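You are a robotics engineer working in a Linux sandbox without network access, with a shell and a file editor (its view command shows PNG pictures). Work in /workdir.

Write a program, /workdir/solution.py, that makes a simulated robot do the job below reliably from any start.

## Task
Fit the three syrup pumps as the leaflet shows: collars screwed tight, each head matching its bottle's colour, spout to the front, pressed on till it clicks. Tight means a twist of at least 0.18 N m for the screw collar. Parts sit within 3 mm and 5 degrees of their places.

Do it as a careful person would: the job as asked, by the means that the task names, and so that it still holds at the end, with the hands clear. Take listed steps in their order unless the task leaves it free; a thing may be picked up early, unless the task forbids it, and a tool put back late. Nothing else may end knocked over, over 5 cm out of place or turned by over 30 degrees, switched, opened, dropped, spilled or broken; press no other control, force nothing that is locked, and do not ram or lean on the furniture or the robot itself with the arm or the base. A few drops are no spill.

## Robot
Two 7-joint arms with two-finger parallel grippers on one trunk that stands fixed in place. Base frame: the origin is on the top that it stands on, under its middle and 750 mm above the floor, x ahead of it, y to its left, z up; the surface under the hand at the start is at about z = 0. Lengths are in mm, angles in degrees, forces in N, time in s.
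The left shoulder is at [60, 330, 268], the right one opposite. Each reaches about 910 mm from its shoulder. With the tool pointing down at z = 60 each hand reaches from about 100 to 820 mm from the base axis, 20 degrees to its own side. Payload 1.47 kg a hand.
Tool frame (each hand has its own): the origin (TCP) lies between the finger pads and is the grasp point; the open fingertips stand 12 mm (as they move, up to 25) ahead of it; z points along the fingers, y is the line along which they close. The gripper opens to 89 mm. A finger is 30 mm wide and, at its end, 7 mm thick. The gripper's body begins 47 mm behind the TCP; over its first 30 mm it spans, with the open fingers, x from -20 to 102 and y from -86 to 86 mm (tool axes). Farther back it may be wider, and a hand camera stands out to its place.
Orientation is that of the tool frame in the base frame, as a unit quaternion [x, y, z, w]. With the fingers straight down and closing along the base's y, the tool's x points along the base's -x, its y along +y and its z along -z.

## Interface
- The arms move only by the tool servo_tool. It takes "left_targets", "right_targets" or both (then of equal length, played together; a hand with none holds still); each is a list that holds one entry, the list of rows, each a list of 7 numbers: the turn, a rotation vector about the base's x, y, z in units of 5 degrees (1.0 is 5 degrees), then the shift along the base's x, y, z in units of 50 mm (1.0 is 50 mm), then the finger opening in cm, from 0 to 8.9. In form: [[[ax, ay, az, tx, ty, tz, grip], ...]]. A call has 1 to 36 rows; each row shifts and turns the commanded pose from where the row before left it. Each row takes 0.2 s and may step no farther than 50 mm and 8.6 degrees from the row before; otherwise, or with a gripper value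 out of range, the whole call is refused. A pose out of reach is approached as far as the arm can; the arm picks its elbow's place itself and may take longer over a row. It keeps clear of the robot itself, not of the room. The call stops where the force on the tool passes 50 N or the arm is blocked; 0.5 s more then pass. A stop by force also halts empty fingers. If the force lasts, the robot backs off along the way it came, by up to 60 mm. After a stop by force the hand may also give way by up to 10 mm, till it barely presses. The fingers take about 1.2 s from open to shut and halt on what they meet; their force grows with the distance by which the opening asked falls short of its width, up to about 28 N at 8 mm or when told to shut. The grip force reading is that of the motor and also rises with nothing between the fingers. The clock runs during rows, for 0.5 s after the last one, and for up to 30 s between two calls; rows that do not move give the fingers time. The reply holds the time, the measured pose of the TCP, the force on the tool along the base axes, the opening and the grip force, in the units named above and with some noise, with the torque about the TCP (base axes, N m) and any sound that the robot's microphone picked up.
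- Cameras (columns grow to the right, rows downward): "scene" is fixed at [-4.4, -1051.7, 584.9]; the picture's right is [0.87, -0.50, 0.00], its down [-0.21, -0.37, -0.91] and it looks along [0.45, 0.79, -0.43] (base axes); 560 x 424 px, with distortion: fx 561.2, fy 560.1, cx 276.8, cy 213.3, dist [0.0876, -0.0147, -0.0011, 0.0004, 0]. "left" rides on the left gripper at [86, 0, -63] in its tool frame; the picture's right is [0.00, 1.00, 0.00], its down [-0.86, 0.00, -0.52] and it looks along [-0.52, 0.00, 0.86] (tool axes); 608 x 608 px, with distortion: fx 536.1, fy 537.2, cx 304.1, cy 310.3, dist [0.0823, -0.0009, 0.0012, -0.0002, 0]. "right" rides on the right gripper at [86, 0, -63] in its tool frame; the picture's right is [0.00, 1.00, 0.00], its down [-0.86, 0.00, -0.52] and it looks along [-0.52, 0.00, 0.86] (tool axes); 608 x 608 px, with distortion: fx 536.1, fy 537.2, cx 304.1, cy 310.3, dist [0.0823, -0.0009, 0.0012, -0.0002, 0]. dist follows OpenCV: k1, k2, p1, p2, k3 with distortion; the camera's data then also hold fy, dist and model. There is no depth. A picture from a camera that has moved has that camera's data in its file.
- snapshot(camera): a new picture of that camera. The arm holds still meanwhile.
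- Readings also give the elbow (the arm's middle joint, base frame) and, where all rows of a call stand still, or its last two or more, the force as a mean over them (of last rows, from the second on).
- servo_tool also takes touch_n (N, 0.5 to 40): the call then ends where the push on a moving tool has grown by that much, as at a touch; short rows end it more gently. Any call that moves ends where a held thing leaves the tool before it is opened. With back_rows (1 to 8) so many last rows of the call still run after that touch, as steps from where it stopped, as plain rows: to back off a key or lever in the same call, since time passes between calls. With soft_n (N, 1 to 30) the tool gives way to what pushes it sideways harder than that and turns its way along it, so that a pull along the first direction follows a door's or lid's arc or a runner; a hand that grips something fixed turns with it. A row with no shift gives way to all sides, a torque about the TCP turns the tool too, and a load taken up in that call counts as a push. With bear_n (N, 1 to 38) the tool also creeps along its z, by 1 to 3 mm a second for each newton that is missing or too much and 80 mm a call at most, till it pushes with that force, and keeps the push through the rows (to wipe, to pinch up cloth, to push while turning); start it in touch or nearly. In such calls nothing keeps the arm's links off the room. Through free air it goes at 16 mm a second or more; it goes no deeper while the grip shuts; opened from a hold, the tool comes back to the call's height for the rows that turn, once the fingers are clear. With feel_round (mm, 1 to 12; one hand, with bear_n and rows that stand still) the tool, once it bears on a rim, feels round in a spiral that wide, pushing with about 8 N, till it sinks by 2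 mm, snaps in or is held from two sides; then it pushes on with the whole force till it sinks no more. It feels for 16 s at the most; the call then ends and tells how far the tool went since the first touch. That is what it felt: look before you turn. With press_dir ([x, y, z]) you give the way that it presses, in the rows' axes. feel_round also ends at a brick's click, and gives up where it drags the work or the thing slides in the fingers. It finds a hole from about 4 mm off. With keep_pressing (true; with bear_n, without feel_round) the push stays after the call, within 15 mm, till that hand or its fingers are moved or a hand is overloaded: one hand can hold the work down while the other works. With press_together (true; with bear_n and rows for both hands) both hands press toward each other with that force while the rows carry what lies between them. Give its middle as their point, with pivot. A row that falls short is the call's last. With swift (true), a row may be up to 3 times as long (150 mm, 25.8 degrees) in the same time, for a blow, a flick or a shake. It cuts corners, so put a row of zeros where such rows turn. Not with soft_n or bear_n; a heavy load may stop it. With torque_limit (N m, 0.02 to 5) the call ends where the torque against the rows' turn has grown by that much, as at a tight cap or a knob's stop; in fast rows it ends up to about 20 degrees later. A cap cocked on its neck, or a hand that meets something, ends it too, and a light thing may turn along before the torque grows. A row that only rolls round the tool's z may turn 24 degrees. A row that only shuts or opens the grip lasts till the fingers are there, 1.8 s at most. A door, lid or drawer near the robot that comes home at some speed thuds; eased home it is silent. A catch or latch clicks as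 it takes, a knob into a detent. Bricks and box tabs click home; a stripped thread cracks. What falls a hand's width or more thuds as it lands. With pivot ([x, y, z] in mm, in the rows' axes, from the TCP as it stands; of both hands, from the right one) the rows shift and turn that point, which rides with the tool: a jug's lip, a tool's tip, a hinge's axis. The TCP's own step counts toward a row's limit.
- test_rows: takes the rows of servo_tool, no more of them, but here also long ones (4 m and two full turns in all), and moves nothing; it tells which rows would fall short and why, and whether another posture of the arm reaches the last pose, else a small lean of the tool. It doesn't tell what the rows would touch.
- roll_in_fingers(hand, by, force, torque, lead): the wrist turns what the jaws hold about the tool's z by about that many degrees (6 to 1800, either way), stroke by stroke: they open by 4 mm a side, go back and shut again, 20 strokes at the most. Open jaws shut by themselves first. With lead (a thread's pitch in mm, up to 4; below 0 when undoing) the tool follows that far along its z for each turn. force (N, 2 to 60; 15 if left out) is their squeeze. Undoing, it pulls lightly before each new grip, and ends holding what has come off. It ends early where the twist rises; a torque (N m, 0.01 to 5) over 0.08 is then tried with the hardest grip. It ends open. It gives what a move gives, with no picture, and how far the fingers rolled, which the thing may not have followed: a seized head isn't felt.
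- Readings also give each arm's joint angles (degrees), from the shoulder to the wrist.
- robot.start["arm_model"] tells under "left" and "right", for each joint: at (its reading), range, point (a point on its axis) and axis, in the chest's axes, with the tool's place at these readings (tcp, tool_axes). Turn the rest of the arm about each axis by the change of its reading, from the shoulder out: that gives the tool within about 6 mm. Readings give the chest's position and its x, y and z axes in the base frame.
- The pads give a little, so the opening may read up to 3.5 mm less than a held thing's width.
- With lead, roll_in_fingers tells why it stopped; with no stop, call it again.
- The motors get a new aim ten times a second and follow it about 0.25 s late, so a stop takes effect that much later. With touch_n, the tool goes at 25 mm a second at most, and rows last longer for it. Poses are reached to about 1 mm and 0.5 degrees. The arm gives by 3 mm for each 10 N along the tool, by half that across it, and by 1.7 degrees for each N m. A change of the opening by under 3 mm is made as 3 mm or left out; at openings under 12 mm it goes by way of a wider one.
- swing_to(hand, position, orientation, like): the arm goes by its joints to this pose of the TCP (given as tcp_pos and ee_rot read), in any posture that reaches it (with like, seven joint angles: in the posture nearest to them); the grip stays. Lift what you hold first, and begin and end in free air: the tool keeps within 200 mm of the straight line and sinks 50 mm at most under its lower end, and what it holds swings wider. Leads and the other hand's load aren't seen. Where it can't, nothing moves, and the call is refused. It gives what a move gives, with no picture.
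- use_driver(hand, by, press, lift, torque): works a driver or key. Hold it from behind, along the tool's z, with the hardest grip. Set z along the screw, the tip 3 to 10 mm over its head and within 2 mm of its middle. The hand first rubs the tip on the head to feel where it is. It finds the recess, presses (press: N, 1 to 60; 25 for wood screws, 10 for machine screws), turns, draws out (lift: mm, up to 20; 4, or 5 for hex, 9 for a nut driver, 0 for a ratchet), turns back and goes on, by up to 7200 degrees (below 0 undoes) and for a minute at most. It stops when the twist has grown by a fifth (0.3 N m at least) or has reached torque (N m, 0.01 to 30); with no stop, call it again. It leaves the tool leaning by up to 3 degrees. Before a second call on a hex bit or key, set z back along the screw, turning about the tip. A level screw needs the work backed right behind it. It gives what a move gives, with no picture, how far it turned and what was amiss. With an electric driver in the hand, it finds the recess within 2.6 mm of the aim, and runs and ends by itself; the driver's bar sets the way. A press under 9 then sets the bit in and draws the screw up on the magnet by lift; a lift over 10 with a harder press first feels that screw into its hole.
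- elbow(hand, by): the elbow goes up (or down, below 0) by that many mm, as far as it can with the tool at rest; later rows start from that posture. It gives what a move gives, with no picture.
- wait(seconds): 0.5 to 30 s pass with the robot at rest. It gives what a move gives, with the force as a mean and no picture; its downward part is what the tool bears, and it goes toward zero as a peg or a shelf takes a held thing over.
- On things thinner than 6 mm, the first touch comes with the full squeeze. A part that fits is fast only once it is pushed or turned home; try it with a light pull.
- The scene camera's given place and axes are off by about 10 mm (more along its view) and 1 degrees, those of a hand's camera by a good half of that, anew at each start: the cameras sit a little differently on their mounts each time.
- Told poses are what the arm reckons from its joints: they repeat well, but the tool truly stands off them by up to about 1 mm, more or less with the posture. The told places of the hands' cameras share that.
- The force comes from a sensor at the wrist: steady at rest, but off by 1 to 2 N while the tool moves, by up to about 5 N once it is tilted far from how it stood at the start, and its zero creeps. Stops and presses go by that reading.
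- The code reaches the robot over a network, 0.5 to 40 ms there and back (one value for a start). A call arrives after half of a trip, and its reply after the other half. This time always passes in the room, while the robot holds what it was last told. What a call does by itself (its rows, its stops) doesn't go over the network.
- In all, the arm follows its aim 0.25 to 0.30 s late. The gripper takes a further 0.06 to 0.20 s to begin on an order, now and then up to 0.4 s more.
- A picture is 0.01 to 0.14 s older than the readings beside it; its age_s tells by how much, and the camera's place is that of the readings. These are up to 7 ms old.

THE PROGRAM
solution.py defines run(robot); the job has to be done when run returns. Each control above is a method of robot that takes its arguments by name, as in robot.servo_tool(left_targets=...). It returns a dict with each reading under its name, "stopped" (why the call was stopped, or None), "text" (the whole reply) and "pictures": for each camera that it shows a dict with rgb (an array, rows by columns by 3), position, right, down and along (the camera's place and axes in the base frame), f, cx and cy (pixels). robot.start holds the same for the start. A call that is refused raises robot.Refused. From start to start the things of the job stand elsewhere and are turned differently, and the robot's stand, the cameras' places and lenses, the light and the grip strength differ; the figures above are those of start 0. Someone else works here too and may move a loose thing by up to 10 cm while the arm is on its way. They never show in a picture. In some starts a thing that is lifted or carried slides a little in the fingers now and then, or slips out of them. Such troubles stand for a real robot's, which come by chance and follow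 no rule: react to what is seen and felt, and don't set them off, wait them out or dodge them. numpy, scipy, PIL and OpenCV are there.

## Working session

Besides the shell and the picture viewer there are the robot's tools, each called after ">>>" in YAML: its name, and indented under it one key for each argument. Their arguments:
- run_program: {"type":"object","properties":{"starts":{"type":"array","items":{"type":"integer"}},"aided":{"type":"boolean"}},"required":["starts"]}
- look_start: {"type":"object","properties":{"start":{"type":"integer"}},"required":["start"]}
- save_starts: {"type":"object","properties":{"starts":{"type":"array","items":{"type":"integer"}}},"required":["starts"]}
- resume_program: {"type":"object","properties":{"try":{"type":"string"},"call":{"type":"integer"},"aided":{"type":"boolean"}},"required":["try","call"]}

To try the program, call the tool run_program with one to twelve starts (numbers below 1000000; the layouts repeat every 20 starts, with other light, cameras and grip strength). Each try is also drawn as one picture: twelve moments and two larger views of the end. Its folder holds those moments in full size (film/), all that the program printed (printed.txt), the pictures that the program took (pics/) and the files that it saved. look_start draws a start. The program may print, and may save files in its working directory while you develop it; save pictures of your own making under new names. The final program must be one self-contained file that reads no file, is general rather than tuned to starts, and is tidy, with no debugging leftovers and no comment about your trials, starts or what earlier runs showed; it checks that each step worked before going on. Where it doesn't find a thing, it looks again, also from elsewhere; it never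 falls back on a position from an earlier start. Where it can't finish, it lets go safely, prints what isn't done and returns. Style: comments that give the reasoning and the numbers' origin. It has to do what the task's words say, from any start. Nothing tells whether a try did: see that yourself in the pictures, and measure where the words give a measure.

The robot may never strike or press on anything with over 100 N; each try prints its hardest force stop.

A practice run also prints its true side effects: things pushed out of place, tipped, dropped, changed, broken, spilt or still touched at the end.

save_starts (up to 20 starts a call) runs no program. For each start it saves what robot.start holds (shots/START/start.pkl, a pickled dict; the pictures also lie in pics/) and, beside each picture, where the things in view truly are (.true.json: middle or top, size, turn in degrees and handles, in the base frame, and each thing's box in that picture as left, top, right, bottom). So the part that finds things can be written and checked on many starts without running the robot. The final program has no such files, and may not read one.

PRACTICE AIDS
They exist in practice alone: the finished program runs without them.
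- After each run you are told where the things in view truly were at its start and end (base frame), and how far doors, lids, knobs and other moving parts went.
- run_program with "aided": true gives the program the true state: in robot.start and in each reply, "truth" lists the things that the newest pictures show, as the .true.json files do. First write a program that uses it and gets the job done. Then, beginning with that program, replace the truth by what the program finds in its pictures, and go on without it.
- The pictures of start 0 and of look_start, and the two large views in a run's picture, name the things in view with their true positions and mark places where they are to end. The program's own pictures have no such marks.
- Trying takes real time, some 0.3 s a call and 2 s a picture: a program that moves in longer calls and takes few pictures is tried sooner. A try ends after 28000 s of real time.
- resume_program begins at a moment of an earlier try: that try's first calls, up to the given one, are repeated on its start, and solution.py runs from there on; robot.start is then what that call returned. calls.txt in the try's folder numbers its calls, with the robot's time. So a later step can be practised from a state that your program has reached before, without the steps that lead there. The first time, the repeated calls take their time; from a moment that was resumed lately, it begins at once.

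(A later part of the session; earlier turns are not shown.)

```bash
cd /workdir/dev; ls; wc -l src/*; cat make.sh; cat src/a_geometry.py src/b_shapes.py
```

```text
base.py
hooks.py
lay.py
leaf.png
m.png
m004.npy
m2.png
make.sh
mont.py
rights.png
scenes0.png
scenes1.png
src
src_v1
t1.py
t10.py
t2.py
t3.py
t4.py
t5.py
t6.py
t7.py
t8.py
t9.py
tv.py
vis.py
   74 src/a_geometry.py
   73 src/b_shapes.py
  170 src/c_view.py
  166 src/d_hand.py
  266 src/e_station.py
  405 src/f_job.py
 1154 total
#!/bin/bash
# make.sh [extra.py]: practice build; make.sh final: the clean program
cd /workdir/dev
if [ "$1" = final ]; then cat src/[a-y]_*.py > ../solution.py; else cat src/[a-y]_*.py hooks.py $1 > ../solution.py; fi
python3 -m py_compile ../solution.py && rm -rf ../__pycache__ && wc -l ../solution.py
"""Fit three syrup pumps in the leaflet's order: pumps in, collars tight, heads clicked on.

Lengths are in mm, angles in degrees, forces in N. A pose is a 4 x 4 matrix, in the base
frame unless its name says otherwise. Things are found in the hand cameras' pictures by
fitting the edges of their known shapes, and every step is checked by feel and by sight.
"""
import functools
import itertools
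from dataclasses import dataclass

import cv2
import numpy as np
from numpy.linalg import inv, norm
from scipy.ndimage import gaussian_filter, map_coordinates, maximum_filter
from scipy.optimize import least_squares
from scipy.spatial.transform import Rotation


class Trouble(Exception):
    """A step did not work; the text says what was seen or felt."""


# ---------------------------------------------------------------- geometry

def unit(v):
    return v / np.maximum(norm(v, axis=-1, keepdims=True), 1e-9)


def wrap(angle):
    return (angle + 180) % 360 - 180


def pose(at=(0, 0, 0), turn=(0, 0, 0)):
    """The pose with this position and this rotation vector."""
    T = np.eye(4)
    T[:3, :3] = cv2.Rodrigues(np.radians(np.array(turn, float)))[0]
    T[:3, 3] = at
    return T


def up(height):
    return pose((0, 0, height))


def spin(angle):
    return pose(turn=(0, 0, angle))


def carry(T, points):
    return np.asarray(points, float) @ T[:3, :3].T + T[:3, 3]


def turn_of(T):
    return Rotation.from_matrix(T[:3, :3]).as_rotvec(degrees=True)


def tilt_of(T):
    return np.degrees(np.arccos(np.clip(T[2, 2], -1, 1)))


def bearing(v):
    return np.degrees(np.arctan2(v[1], v[0]))


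def circle(count):
    a = np.arange(count) * 2 * np.pi / count
    return np.c_[np.cos(a), np.sin(a), np.zeros(count)]


def downward(yaw, lean=0):
    """The tool pointing down; its camera faces the bearing `yaw` and its fingers lean that way."""
    return spin(yaw) @ pose(turn=(0, 180 - lean, 0))


# ---------------------------------------------------------------- the things' shapes

class Lathe:
    """A round body about the z axis of `frame`.

    `outline` gives (radius, height) from the bottom up. `rims` are the circles that show as edges
    even where they aren't on the silhouette: those that bound a flat top.
    """

    def __init__(self, outline, rims=(), bore=0, frame=np.eye(4)):
        self.outline, self.rims, self.bore, self.frame = np.array(outline, float), rims, bore, frame

    def hides(self, points):
        x, y, z = np.moveaxis(carry(inv(self.frame), points), -1, 0)
        radius = np.interp(z, self.outline[:, 1], self.outline[:, 0], left=0, right=0)
        return (np.hypot(x, y) < radius - 0.2) & (np.hypot(x, y) >= self.bore)

    def surface(self):
        """Points all over the body."""
        low, high = self.outline[[0, -1], 1]
        heights = np.r_[self.outline[:, 1], np.arange(low, high, 2)]
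        radii = np.r_[self.outline[:, 0], np.interp(np.arange(low, high, 2), *self.outline.T[::-1])]
        return carry(self.frame, np.vstack([r * circle(24) + (0, 0, h) for r, h in zip(radii, heights)]))

    def edges(self, eye):
        """Points about 1.5 mm apart on the rims and the silhouette, each with its edge's direction."""
        eye = carry(inv(self.frame), eye)
        points, ways = [], []

        def add_circle(radius, height, where=lambda ring: slice(None)):
            ring = circle(int(4 * radius) + 8)
            ring = ring[where(ring)]
            points.append(ring * radius + (0, 0, height))
            ways.append(np.cross((0, 0, 1), ring))

        for rim in self.rims:
            add_circle(*rim)
        # A corner of the outline is on the silhouette where just one of its two faces is in sight.
        faces = np.vstack([(1, 0), np.diff(self.outline, axis=0), (-1, 0)])
        for (r, h), below, above in zip(self.outline, faces, faces[1:]):
            add_circle(r, h, lambda ring: np.not_equal(*(dh * (ring @ eye - r) > dr * (eye[2] - h)
                                                         for dr, dh in (below, above))))
        for (r0, h0), (r1, h1) in zip(self.outline, self.outline[1:]):
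            if h1 - h0 < 3:
                continue
            # The line of sight grazes a cone this far round from the eye's side.
            graze = (r0 + (r1 - r0) * (eye[2] - h0) / (h1 - h0)) / max(norm(eye[:2]), 1e-6)
            for side in (-1, 1) if abs(graze) < 1 else ():
                a = np.arctan2(eye[1], eye[0]) + side * np.arccos(graze)
                low, high = (np.array([r * np.cos(a), r * np.sin(a), h]) for r, h in ((r0, h0), (r1, h1)))
                line = np.linspace(low, high, int((h1 - h0) / 1.5) + 2)[1:-1]
                points.append(line)
                ways.append(np.tile(unit(high - low), (len(line), 1)))
        return carry(self.frame, np.vstack(points)), np.vstack(ways) @ self.frame[:3, :3].T


def placed(shape, T):
    """A shape is a list of lathes; this is the same shape, moved."""
    return [Lathe(body.outline, body.rims, body.bore, T @ body.frame) for body in shape]


# The dimensions were measured in close pictures. The origins are the centres of the neck's rim, of
# the underside of the pump's flange, and of the collar's and the head's top; the spout runs along x.
NECK = [Lathe([(18.1, -17.8), (18.1, -15.8), (15.2, -15.8), (15.2, 0)], [(15.2, 0), (12.1, -1.3)], bore=13.3)]
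PUMP_TOP = [Lathe([(15, 0), (15, 2.5), (8, 2.5), (8, 16.3), (6.5, 18), (5, 18), (5, 41), (4, 42)],
                  [(15, 2.5), (4, 42)])]
PUMP_BODY = [Lathe([(4, -62), (4, -40), (11.4, -28), (11.4, 0)])]
DIP_TUBE = [Lathe([(4, -118), (4, -62)])]
COLLAR_BODY = [Lathe([(19.5, -20), (19.5, -0.9), (18.6, 0)], [(18.6, 0), (8.55, 0)])]
HEAD_BODY = [Lathe([(11, -26), (11, -14), (14, -8), (14, -1.5), (13.2, 0)], [(13.2, 0)])]
SPOUT = [Lathe([(3.9, 12), (3.2, 42)], frame=pose((0, 0, -4.5), (0, 90, 0)))]
```

```bash
cd /workdir/dev; cat src/c_view.py
```

```text
# ---------------------------------------------------------------- seeing

def edge_field(rgb):
    """Each pixel's edge as a complex number: near 1 in size on an edge, at twice its normal's angle.

    Doubling the angle drops the edge's polarity. Dividing by the strongest gradient nearby, and by
    the picture's own grain, makes faint and strong edges count alike in any light.
    """
    smooth = cv2.GaussianBlur(rgb, (0, 0), 0.8)
    gradient = cv2.Scharr(smooth, -1, 1, 0, scale=1 / 32) + 1j * cv2.Scharr(smooth, -1, 0, 1, scale=1 / 32)
    power = (abs(gradient) ** 2).sum(-1)
    grain = np.percentile(power[power > 0], 35) if power.any() else 1
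    return (gradient ** 2).sum(-1) / (cv2.dilate(power, np.ones((3, 3))) + 10 * grain + 1)


def sample(image, pixels):
    return map_coordinates(image, [pixels[..., 1], pixels[..., 0]], order=1)


def told_pose(picture):
    T = pose(picture['position'])
    T[:3, :3] = np.transpose([picture['right'], picture['down'], picture['along']])
    return pose(T[:3, 3], turn_of(T))


class View:
    """One picture of a hand's camera."""

    def __init__(self, picture, hand):
        self.rgb = picture['rgb'].astype(np.float32)
        self.field = edge_field(self.rgb)
        self.soft_field = gaussian_filter(self.field, 1.2)
        # The picture's axes have more digits than the tool's reading; the place is the reading's,
        # so that what is seen is in the same terms as what is commanded.
        self.tool = pose(hand.tool[:3, 3], turn_of(told_pose(picture) @ inv(hand.told_mount)))
        self.focal = np.array([picture['f'], picture['fy']])
        self.middle = np.array([picture['cx'], picture['cy']])
        self.lens = picture['dist']
        self.hand, self.opening = hand, hand.opening
        self.clear = np.pad(np.ones(np.subtract(self.field.shape, 8), np.uint8), 4)

    @property
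    def camera(self):
        return self.tool @ self.hand.mount

    def project(self, points):
        x, y, z = np.moveaxis(carry(inv(self.camera), points), -1, 0)
        x, y = (np.clip(a / np.maximum(z, 1e-3), -2, 2) for a in (x, y))
        k1, k2, p1, p2, k3 = self.lens
        rr = x * x + y * y
        k = 1 + rr * (k1 + rr * (k2 + rr * k3))
        bent = (x * k + 2 * p1 * x * y + p2 * (rr + 2 * x * x), y * k + 2 * p2 * x * y + p1 * (rr + 2 * y * y))
        return np.stack(bent, -1) * self.focal + self.middle

    def blot_out(self, shape, T):
        """From now on, ignore what this shape covers in the picture."""
        for body in shape:
            pixels = self.project(carry(T, body.surface())).round().astype(np.int32)
            cv2.fillConvexPoly(self.clear, cv2.convexHull(pixels), 0)

    def shows(self, points):
        """Which points lie in the picture's clear part and not behind a finger."""
        inside = sample(self.clear, self.project(points)) > 0
        eye = carry(inv(self.tool), self.camera[:3, 3])
        sight = carry(inv(self.tool), points) - eye + 1e-9
        for low, high in finger_boxes(self.opening):
            a, b = (low - eye) / sight, (high - eye) / sight
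            inside &= np.minimum(a, b).max(-1) > np.minimum(np.maximum(a, b).min(-1), 1)
        return inside

    def colour(self, points):
        """The median red, green and blue at these points."""
        pixels = self.project(points)
        return np.array([np.median(sample(self.rgb[..., c], pixels)) for c in range(3)])

    def edges(self, shape, T, cover=()):
        """The edge points that this view shows of `shape` at T (in its own frame), with their
        normals in the picture. `cover` is a further shape, in the same frame, that may hide them."""
        eye = carry(inv(T), self.camera[:3, 3])
        points, ways = (np.vstack(a) for a in zip(*(body.edges(eye) for body in shape)))
        sight = points[:, None] + unit(eye - points)[:, None] * np.arange(0.7, 70, 1.2)[:, None]
        seen = self.shows(carry(T, points))
        for body in [*shape, *cover]:
            seen &= ~body.hides(sight).any(-1)
        points, ways = points[seen], ways[seen]
        along = unit(self.project(carry(T, points + 0.1 * ways)) - self.project(carry(T, points)))
        return points, along[:, ::-1] * (1, -1)

    def match(self, shape, T, cover=()):
        """How well the picture's edges agree with those of the shape at T, without any fitting."""
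        points, normals = self.edges(shape, T, cover)
        return (sample(self.soft_field, self.project(carry(T, points))) @ (normals @ (1, -1j)) ** 2).real / (len(points) + 10)

    def nearest_edges(self, pixels, normals, reach):
        """How far along each normal an edge that runs the same way lies, and how clear it is (0 to 1)."""
        steps = np.arange(-reach - 0.5, reach + 0.6, 0.5)
        field = sample(self.field, pixels[:, None] + steps[:, None] * normals[:, None])
        match = (field * ((normals @ (1, -1j)) ** 2)[:, None]).real
        before, at, after = match[:, :-2], match[:, 1:-1], match[:, 2:]
        peaks = np.where((at >= before) & (at > after), at, 0).clip(0)
        best = np.arange(len(pixels)), (peaks * np.exp(-(steps[1:-1] / reach) ** 2)).argmax(-1)
        between = (after - before)[best] / np.maximum((2 * at - before - after)[best], 1e-6) / 4
        return steps[1:-1][best[1]] + between.clip(-0.25, 0.25), peaks[best]

    def rings(self, height, radii):
        """Where level, concentric circles lie at this height: centres, the clearest first."""
        (x0, x1), (y0, y1) = WORK_AREA
        grid = np.stack(np.meshgrid(np.arange(x0, x1), np.arange(y0, y1), [height]), -1)[:, :, 0].astype(float)
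        pixels = self.project(grid).astype(np.float32)
        field = edge_field(cv2.remap(self.rgb, pixels, None, cv2.INTER_LINEAR))
        offset = np.add.outer(1j * np.arange(-22, 23), np.arange(-22, 23))
        band = sum(np.exp(-((abs(offset) - r) / 0.8) ** 2) for r in radii)
        kernel = band * np.exp(2j * np.angle(offset)) / band.sum()
        score = cv2.filter2D(field.real, -1, kernel.real) + cv2.filter2D(field.imag, -1, kernel.imag)
        peaks = (score == maximum_filter(score, 15)) & (score > 0.15)
        return grid[peaks][np.argsort(-score[peaks])][:12]


def refine(shape, T, views, leeway, cover=(), step=np.zeros(6)):
    """Fit the shape's edges to the pictures' edges, starting from the pose T.

    `leeway` tells how far T may be off: three shifts and three turns in its own frame, 0 for not at all.
    Returns the pose, and the share of the shape's edges that the pictures bear out.
    """
    leeway = np.array(leeway, float)

    def moved(step):
        return T @ pose(*(step * leeway).reshape(2, 3))

    for reach in (4, 3, 2, 1.5, 1.5):
        now = moved(step)
        slopes, gaps, clarity = [], [], []
        for view in views:
            points, normals = view.edges(shape, now, cover)
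            pixels = view.project(carry(now, points))
            gap, clear = view.nearest_edges(pixels, normals, reach)
            slopes.append(np.array([((view.project(carry(moved(step + d), points)) - pixels) * normals).sum(-1)
                                    for d in np.eye(6) / 100]).T * 100)
            gaps.append(gap)
            clarity.append(clear)
        slopes, gaps, clarity = np.vstack(slopes), np.concatenate(gaps), np.concatenate(clarity)
        if len(gaps) < 20:
            return T, 0.0
        change = np.zeros(6)
        for _ in range(4):
            # Neighbouring points err alike, so each counts as if it were good to only 2 pixels.
            weight = clarity / (1 + (3 * (gaps - slopes @ change) / reach) ** 2) / 2 ** 2
            change = np.linalg.solve(slopes.T * weight @ slopes + np.eye(6), slopes.T * weight @ gaps - step)
        step = step + change
    return moved(step), float(np.mean((clarity > 0.2) & (abs(gaps - slopes @ change) < 1.1)))


def locate(shape, T, views, leeway, cover=()):
    """Like refine, for a pose that may be many pixels off: first narrow down random poses round T."""
    random, leeway = np.random.default_rng(0), np.array(leeway, float)
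    edges = [view.edges(shape, T, cover) for view in views]
    steps = np.zeros((1, 6))
    for spread, blur in ((1, 4), (0.35, 2.5), (0.15, 1.5), (0.06, 1)):
        steps = random.choice(steps, 1200) + random.normal(0, spread, (1200, 6))
        turns = Rotation.from_rotvec(steps[:, 3:] * leeway[3:], degrees=True).as_matrix()
        score = np.zeros(len(steps))
        for view, (points, normals) in zip(views, edges):
            moved = points[::2] @ turns.transpose(0, 2, 1) + (steps * leeway)[:, None, :3]
            field = sample(gaussian_filter(view.field, blur), view.project(carry(T, moved)))
            score += (field @ (normals[::2] @ (1, -1j)) ** 2).real
        steps = steps[np.argsort(-score)[:15]]
    fits = [refine(shape, T, views, leeway, cover, step) for step in (np.zeros(6), steps[0])]
    return max(fits, key=lambda fit: fit[1])
```

```bash
cd /workdir/dev; cat src/d_hand.py
```

```text
# ---------------------------------------------------------------- the hands

TOUCH = 5       # N; the force reading wanders by up to 2 N while the tool moves


def fingertip(opening):
    """How far the fingertips stand ahead of the TCP: they swing on 55 mm links, 12 mm ahead when open."""
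    return np.sqrt(55 ** 2 - (opening / 2 - 9) ** 2) - 30


def finger_boxes(opening):
    """Both fingers as (low, high) corners in the tool's frame: a thin end, a thick part and the links."""
    tip, inner = fingertip(opening), opening / 2
    return [np.sort([(-15, side * inner, -47), (15, side * (inner + thick), end)], axis=0)
            for side in (-1, 1) for thick, end in ((7, tip), (14, tip - 10), (30, tip - 42))]


@functools.cache
def hand_points(opening):
    """Points that fill the fingers, knuckles, gripper's body, camera and wrist, in the tool's frame."""
    fine = finger_boxes(opening) + [((-20, -86, -80), (20, 86, -42)), ((-38, -55, -100), (38, 55, -60)),
                                    ((-56, -30, -120), (70, 30, -78)), ((68, -25, -100), (106, 25, -52))]
    boxes = [(box, 12) for box in fine] + [(((-50, -50, -300), (50, 50, -120)), 30)]
    return np.vstack([list(itertools.product(*(np.linspace(a, b, int((b - a) / step) + 2) for a, b in zip(*box))))
                      for box, step in boxes])


class Hand:
    """One arm with its gripper and camera."""

    def __init__(self, robot, side):
        self.robot, self.side, self.reply = robot, side, robot.start
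        self.model = robot.start['arm_model'][side]
        self.chest = np.array(robot.start['chest position'])
        self.shoulder = self.chest + self.model['point'][0]
        self.told_mount = inv(self.tool) @ told_pose(robot.start['pictures'][side])
        self.mount = self.told_mount        # the camera's pose in the tool's frame
        self.calibrated = False
        self.aim = self.tool        # rows add to the commanded pose, which a load pulls off the measured one
        self.grip = min(self.opening, 89)
        self.heard = ''

    def read(self, name):
        return np.array(self.reply[f'{self.side}_{name}'], float)

    @property
    def tool(self):
        return pose(self.read('tcp_pos'), Rotation.from_quat(self.read('ee_rot')).as_rotvec(degrees=True))

    @property
    def opening(self):
        return float(self.read('gripper_width'))

    @property
    def force(self):
        return self.read('mean force' if f'{self.side}_mean force' in self.reply else 'contact_force')

    def act(self, control, aim, **arguments):
        """Call a control that moves the hand to `aim`. Returns why it was stopped, if it was; the
        commanded pose is then wherever the tool got to."""
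        try:
            self.reply = control(**arguments)
        except self.robot.Refused as refusal:
            raise Trouble(f'the {self.side} arm refused a move: {refusal}')
        stopped = self.reply['stopped'] or ''
        self.heard += str(self.reply.get('heard') or '')
        self.aim = self.tool if stopped or aim is None else aim
        if 'left the tool' in stopped:
            raise Trouble('the part slipped out of the fingers')
        return stopped

    def rows_to(self, T, rest=0):
        shift, turn = T[:3, 3] - self.aim[:3, 3], turn_of(T @ inv(self.aim))
        count = int(max(norm(shift) / 30, norm(turn) / 8)) + 1
        row = [*map(float, turn / 5 / count), *map(float, shift / 50 / count), self.grip / 10]
        return {f'{self.side}_targets': [[row] * count + [[0] * 6 + [self.grip / 10]] * rest]}

    def move(self, T, rest=0, **options):
        """Go straight to T, then stand for `rest` rows."""
        return self.act(self.robot.servo_tool, T, **self.rows_to(T, rest), **options)

    def go(self, T, careful=False):
        """Go straight to T through what should be free air; a careful move ends at a light touch."""
        if 'fall short' in self.robot.test_rows(**self.rows_to(T))['text']:
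            raise Trouble(f'the {self.side} arm cannot reach {T[:3, 3].round()}')
        stopped = self.move(T, rest=2, **({'touch_n': TOUCH} if careful else {}))
        if stopped or norm(self.tool[:3, 3] - T[:3, 3]) > 4:
            self.aim = self.tool
            raise Trouble(f'the {self.side} hand was held up at {self.tool[:3, 3].round()}')

    def settle(self, T):
        """Trim the last half millimetre to T. The joints stick a little, so full steps would hunt."""
        for _ in range(3):
            error = T[:3, 3] - self.tool[:3, 3]
            if not 0.3 < norm(error[:2]) < 3:
                break
            self.move(pose(0.6 * error) @ self.aim, rest=2)

        self.grip = opening
        self.move(self.aim)

    def snapshot(self):
        return View(self.robot.snapshot(camera=self.side)['pictures'][self.side], self)

    def forward(self, joints):
        """The tool's pose at these joint angles, with a point on each joint's axis and that axis."""
        T, points, axes = pose(self.chest), [], []
        for angle, zero, point, axis in zip(joints, *(self.model[k] for k in ('at', 'point', 'axis'))):
            points.append(carry(T, point))
            axes.append(T[:3, :3] @ axis)
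            T = T @ pose(point, np.multiply(axis, angle - zero)) @ pose(np.negative(point))
        tool = pose(self.model['tcp'])
        tool[:3, :3] = np.transpose(self.model['tool_axes'])
        return T @ tool, np.array(points), np.array(axes)

    def joints_near(self, joints, T):
        """The joint angles for the pose T that follow on from these, well inside all limits, or None.
        The third joint stays as it is, and the last only turns the tool about its own z."""
        joints, line = np.array(joints, float), ((0, 0, 0), (0, 0, -200))
        for _ in range(25):
            now, points, axes = self.forward(joints)
            error = (carry(T, line) - carry(now, line)).ravel()
            if norm(error) < 0.5:
                joints[6] += bearing((inv(now) @ T)[:3, 0])
                low, high = np.transpose(self.model['range'])
                margin = np.array([8, 5, 8, 6, 8, 8, 12])
                return joints if (joints > low + margin).all() and (joints < high - margin).all() else None
            slopes = np.radians(np.hstack([np.cross(axes, at - points) for at in carry(now, line)])).T
            slopes[:, 2] = 0
            step = np.linalg.solve(slopes.T @ slopes + 1e-3 * np.eye(7), slopes.T @ error)
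            joints += step / max(1, abs(step).max() / 25)
        return None

    def joints_for(self, T, *onward):
        """Joint angles for the pose T with the elbow straight up, from which the onward poses can be
        reached one after the other; or None."""
        outward = bearing(carry(T, (0, 0, -250)) - self.shoulder)
        for twist in (0, 70, -70):
            first = joints = self.joints_near((outward, -20, 0, 100, twist, 70, 0), T)
            for goal in onward:
                joints = None if joints is None else self.joints_near(joints, goal)
            if joints is not None and abs(first[4]) < 110:
                return first
        return None

    def swing(self, T):
        """Go by the joints to T. Both ends must be high above everything."""
        joints = self.joints_for(T)
        if joints is None:
            raise Trouble(f'the {self.side} arm has no posture for {T[:3, 3].round()}')
        stopped = self.act(self.robot.swing_to, T, hand=self.side, position=T[:3, 3].tolist(), like=joints.tolist(),
                           orientation=Rotation.from_matrix(T[:3, :3]).as_quat().tolist())
        if stopped:
            raise Trouble(f'the {self.side} arm was stopped in a swing: {stopped}')
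        self.move(T, rest=1)

    def roll(self, by):
        """Screw what lies between the fingers; the collar's thread rises 3 mm a turn. The twist asked
        for is well over the 0.18 N m that count as tight. Returns whether it was reached."""
        stopped = self.act(self.robot.roll_in_fingers, None, hand=self.side, by=by, force=20, torque=0.25,
                           lead=3 if by > 0 else -3)
        self.grip = self.opening
        return 'torque' in stopped
```

```bash
cd /workdir/dev; cat src/e_station.py
```

```text
# ---------------------------------------------------------------- the station

@dataclass(eq=False)
class Kind:
    """A kind of part. Heights are in its own frame, unless said otherwise."""
    name: str
    whole: list         # its shape
    waiting: list       # what it is spotted by where it waits
    fitted: list        # what shows of it on a bottle
    ring: tuple         # the height and the radii of the circles on it that show from above
    waits: float        # its origin's height in the base frame, on the board or in the holder
    home: np.ndarray    # its pose when fitted, from the neck's rim
    perch: float        # how far over home it rests till it is fastened
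    grips: tuple        # where it can be gripped, the best first: the height of the pads, and the width

    def surface(self):
        return np.vstack([body.surface() for body in self.whole])


PUMP = Kind('pump', PUMP_TOP + PUMP_BODY + DIP_TUBE, PUMP_TOP + PUMP_BODY, PUMP_TOP, (2.5, (15,)),
            130, up(0), 0, ((11, 16), (34, 10)))
COLLAR = Kind('collar', COLLAR_BODY, COLLAR_BODY, COLLAR_BODY, (0, (8.55, 19)),
              28, up(7), 7.5, ((-10, 39),))
HEAD = Kind('head', HEAD_BODY + SPOUT, HEAD_BODY, HEAD_BODY + SPOUT, (0, (13.5,)),
            34, up(56) @ spin(-90), 6, ((-10, 28), (-30, 22)))
KINDS = (PUMP, COLLAR, HEAD)

# Seen from the front, the leaflet shows red, yellow and green from left to right. The rack's x runs
# that way, so its front is -y; its origin is the middle neck's rim.
COLOURS = ('red', 'yellow', 'green')
HUES = np.array([352, 44, 140])
PITCH = 95
BOARD = 8               # its thickness
RIM_HEIGHT = 142        # 143 on the board, a little less where the rack overhangs it
WORK_AREA = ((60, 700), (-680, 460))
SEEN = 0.55             # the least support that counts as a sighting


@dataclass(eq=False)
class Thing:
    """A part, or a bottle (kind None). Each sighting is a view and the pixel of the thing's origin in it."""
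    kind: Kind
    colour: int
    pose: np.ndarray
    support: float = 0
    sightings: tuple = ()


def colour_of(rgb):
    """The index of this colour in COLOURS, or None for a dull or another one."""
    hue, saturation, _ = cv2.cvtColor(np.float32(rgb).reshape(1, 1, 3), cv2.COLOR_RGB2HSV)[0, 0]
    off = abs(wrap(hue - HUES))
    return int(off.argmin()) if saturation > 0.2 and off.min() < 40 else None


def stack(count):
    """The shape of a neck with its first `count` parts on, from its rim."""
    return NECK + [body for kind in KINDS[:count] for body in placed(kind.fitted, kind.home)]


def leeway_of(kind, T, level, height, tilt, turn):
    """The leeway for a part at T, in its own frame, from that along and about the base's axes."""
    shifts, turns = (norm(T[:3, :3].T * base, axis=1) for base in ((level, level, height), (tilt, tilt, turn)))
    return (*shifts, *turns[:2], turns[2] * (kind is HEAD))


def turned_to_spout(T, views):
    """The head's pose T, turned about its axis to where the views show a spout's edges."""
    return max((T @ spin(angle) for angle in range(0, 360, 3)),
               key=lambda T: sum(view.match(SPOUT, T, HEAD_BODY) for view in views))


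def gather(things):
    """Merge the sightings of each thing; the best attested come first."""
    merged = []
    for thing in sorted(things, key=lambda t: -t.support):
        for other in merged:
            if thing.colour == other.colour and norm(thing.pose[:2, 3] - other.pose[:2, 3]) < 28:
                if all(thing.sightings[0][0] is not view for view, _ in other.sightings):
                    other.support += thing.support
                    other.sightings += thing.sightings
                break
        else:
            merged.append(thing)
    return sorted(merged, key=lambda t: -t.support)


def columns(shape, T):
    """Upright columns that cover a shape, as rows of x, y, top and radius."""
    rows = []
    for body in placed(shape, T):
        radii, heights = body.outline.T
        for height in np.linspace(heights[0], heights[-1], int(np.ptp(heights) / 10) + 2):
            radius = np.interp(height + np.arange(-5, 6), heights, radii).max()
            x, y, z = carry(body.frame, (0, 0, height))
            rows.append((x, y, z + radius * norm(body.frame[:2, 2]), radius))
    return rows


def room(points, obstacles):
    """How far the nearest of these columns is from any of the points."""
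    points, obstacles = np.float32(points), np.float32(obstacles)
    x, y, z = np.moveaxis(points[:, None] - obstacles[:, :3], -1, 0)
    return np.maximum(np.hypot(x, y) - obstacles[:, 3], z).min()


class Station:
    """What is known of the rack and the parts."""

    def __init__(self):
        self.rack = None
        self.fitted = [0, 0, 0]     # how many parts are home on each bottle
        self.loose = []
        self.held = None            # the part in the fingers; its pose is where it was taken from
        self.places = {kind: [] for kind in KINDS}      # where parts were seen waiting

    def rim(self, bottle):
        return self.rack @ pose(((bottle - 1) * PITCH, 0, 0))

    def offset(self, thing, bottle):
        """The part's pose from where it belongs on this bottle."""
        return inv(self.rim(bottle) @ thing.kind.home) @ thing.pose

    def sits_on(self, thing, bottle):
        """Whether the part sits squarely on this bottle, ready to be fastened."""
        off = self.offset(thing, bottle)
        return (thing.colour in (None, bottle) and norm(off[:2, 3]) < 3 and tilt_of(off) < 6
                and -3 < off[2, 3] < thing.kind.perch + 3.5)

    def missing(self, kind):
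        """The colours (None but for heads) of the parts of this kind whose whereabouts are unknown."""
        colours = [i if kind is HEAD else None for i in range(3) if self.fitted[i] <= KINDS.index(kind)]
        for thing in [*self.loose, self.held]:
            if thing and thing.kind is kind and thing.colour in colours:
                colours.remove(thing.colour)
        return colours

    def rack_shape(self):
        return [body for i in range(3) for body in placed(stack(self.fitted[i]), pose(((i - 1) * PITCH, 0, 0)))]

    def obstacles(self, *without):
        """Columns that cover everything known, but for these loose parts and these bottles' tops."""
        rows = [(60, side * 330, 420, 70) for side in (-1, 1)]              # the arms' bases
        rows += [(x, y, 72, 45) for x, y in self.places[PUMP]]             # the pumps' holder
        for thing in self.loose:
            rows += columns(thing.kind.whole, thing.pose) if thing not in without else []
        if self.rack is not None:
            for length, width, top in ((142, 47, -104), (134, 39, -22)):    # the tray and the bottles
                corners = itertools.product(np.linspace(16 - length, length - 16, 15), (16 - width, 0, width - 16))
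                rows += [(*carry(self.rack, (x, y, top)), 17) for x, y in corners]
            for bottle in {0, 1, 2} - set(without):
                rows += columns(stack(self.fitted[bottle]), self.rim(bottle))
        return rows

    def showing(self, views, T):
        """The views that have a free line of sight to just over T."""
        at, obstacles = T[:3, 3] + (0, 0, 5), self.obstacles()
        return [view for view in views
                if view.shows(at[None]).all() and room(np.linspace(at, view.camera[:3, 3], 80)[:60], obstacles) > 0]

    # ------------------------------------------------------------ the rack

    def spot_bottles(self, view):
        for count in set(self.fitted):
            last = KINDS[count - 1]
            height, radii = (last.home[2, 3] + last.ring[0], last.ring[1]) if count else (0, (12.2, 15.2))
            shape = [body for body in stack(count) if body.rims]
            for centre in view.rings(RIM_HEIGHT + height, radii):
                T = pose(centre) @ up(-height)
                colour = colour_of(view.colour(carry(T @ up(-24), 28 * circle(24))))
                if colour is not None and self.fitted[colour] == count:
                    T, support = refine(shape, T, [view], (3, 3, 8, 0, 0, 0))
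                    if support > SEEN:
                        yield Thing(None, colour, T, support, ((view, view.project(T[:3, 3])),))

    def find_rack(self, views):
        """Any two bottles at the right distance tell the rack's pose. Returns its bottles."""
        bottles = gather([bottle for view in views for bottle in self.spot_bottles(view)])
        pairs = [(a, b) for a, b in itertools.permutations(bottles, 2) if a.colour < b.colour
                 and abs(norm(b.pose[:2, 3] - a.pose[:2, 3]) / (b.colour - a.colour) - PITCH) < 10]
        if not pairs:
            return []
        a, b = max(pairs, key=lambda pair: pair[0].support * pair[1].support)
        T = a.pose @ spin(bearing(b.pose[:3, 3] - a.pose[:3, 3])) @ pose(((1 - a.colour) * PITCH, 0, 0))
        self.rack = refine(self.rack_shape(), T, views, (4, 4, 5, 0.5, 2, 2))[0]
        return [t for t in bottles if norm(self.rim(t.colour)[:2, 3] - t.pose[:2, 3]) < 25]

    def track_rack(self, views):
        """Follow small moves of the rack, which may also rock where it overhangs the board."""
        self.rack, support = locate(self.rack_shape(), self.rack, views, (3, 3, 0.7, 0.3, 0.7, 1))
        if support < 0.4:
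            self.rack = None
            raise Trouble('the rack is not where it was')

    # ------------------------------------------------------------ the parts

    def spot_parts(self, view, kind):
        """Parts that stand upright on the board or in the holder."""
        for centre in view.rings(kind.waits + kind.ring[0], kind.ring[1]):
            colour = colour_of(view.colour(carry(pose(centre), (8 if kind is HEAD else 12) * circle(16))))
            # What seems to lie behind something known is that thing itself, taken at a wrong height.
            if (colour is None) != (kind is HEAD) and self.showing([view], pose(centre)):
                T, support = refine(kind.waiting, pose(centre) @ up(-kind.ring[0]), [view], (3, 3, 8, 0, 0, 0))
                if support > SEEN:
                    yield Thing(kind, colour, T, support, ((view, view.project(T[:3, 3])),))

    def spot_fitted(self, kind, bottle, views):
        """The part of this kind on top of this bottle, or None."""
        rim = self.rim(bottle)
        T = rim @ kind.home @ up(kind.perch / 2)
        below = placed(stack(KINDS.index(kind)), inv(T) @ rim)
        T, support = locate(kind.fitted[:1], T, views, (0.7, 0.7, 4, 1.5, 1.5, 0), below)
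        colours = [colour_of(view.colour(carry(T, 11 * circle(16)))) for view in views if view.shows(T[None, :3, 3]).all()]
        colour = max(colours, key=colours.count, default=None)
        if support < SEEN or (colour is None) == (kind is HEAD):
            return None
        if kind is HEAD:
            T = refine(kind.fitted, turned_to_spout(T, views), views, (0.3, 0.3, 0.5, 0.5, 0.5, 4))[0]
        return Thing(kind, colour, T, support)

    def confirm(self, thing, views, leeway):
        """Fit a part to all views that should show it; a chance likeness holds in only one of them."""
        views = self.showing(views, thing.pose)
        if views and thing.colour in self.missing(thing.kind):
            shape = thing.kind.waiting
            if thing.kind is HEAD:
                shape, thing.pose = HEAD.whole, turned_to_spout(locate(shape, thing.pose, views, leeway)[0], views)
            thing.pose, thing.support = locate(shape, thing.pose, views, leeway)
            return thing.support > SEEN

    def find_parts(self, views, close_views):
        """Forget where the loose parts were, and find them on the bottles or where they wait."""
        self.loose = []
        for bottle, count in enumerate(self.fitted):
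            thing = count < 3 and self.spot_fitted(KINDS[count], bottle, close_views)
            if thing and thing.colour in self.missing(thing.kind):
                self.loose.append(thing)
        for kind in KINDS:
            for thing in gather([part for view in views for part in self.spot_parts(view, kind)]):
                if self.confirm(thing, views, (2, 2, 4, 0, 0, 3)):
                    self.loose.append(thing)
                    self.places[kind].append(thing.pose[:2, 3])

    def calibrate(self, hand, views):
        """Find the camera's mount that brings all sightings of each bottle and part to one point.
        Returns the typical misfit, in half pixels."""
        marks = self.find_rack(views)
        for kind in KINDS:
            marks += gather([part for view in views for part in self.spot_parts(view, kind)])[:3]
        marks = [t for t in marks if len(t.sightings) > 1]
        start = np.concatenate([np.zeros(6)] + [t.pose[:3, 3] for t in marks])
        heights = np.array([t.kind.waits if t.kind else RIM_HEIGHT for t in marks])
        doubt = np.array([1 if t.kind else 5 for t in marks])

        def misfit(x):
            hand.mount = hand.told_mount @ pose(x[:3], x[3:6])
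            places = x[6:].reshape(-1, 3)
            pixels = [view.project(at) - seen for at, t in zip(places, marks) for view, seen in t.sightings]
            return np.concatenate([np.ravel(pixels) / 0.5, (places[:, 2] - heights) / doubt, x[:3] / 15, x[3:6]])

        if len(marks) < 4:
            return np.inf
        return np.median(abs(misfit(least_squares(misfit, start, loss='soft_l1').x)))
```

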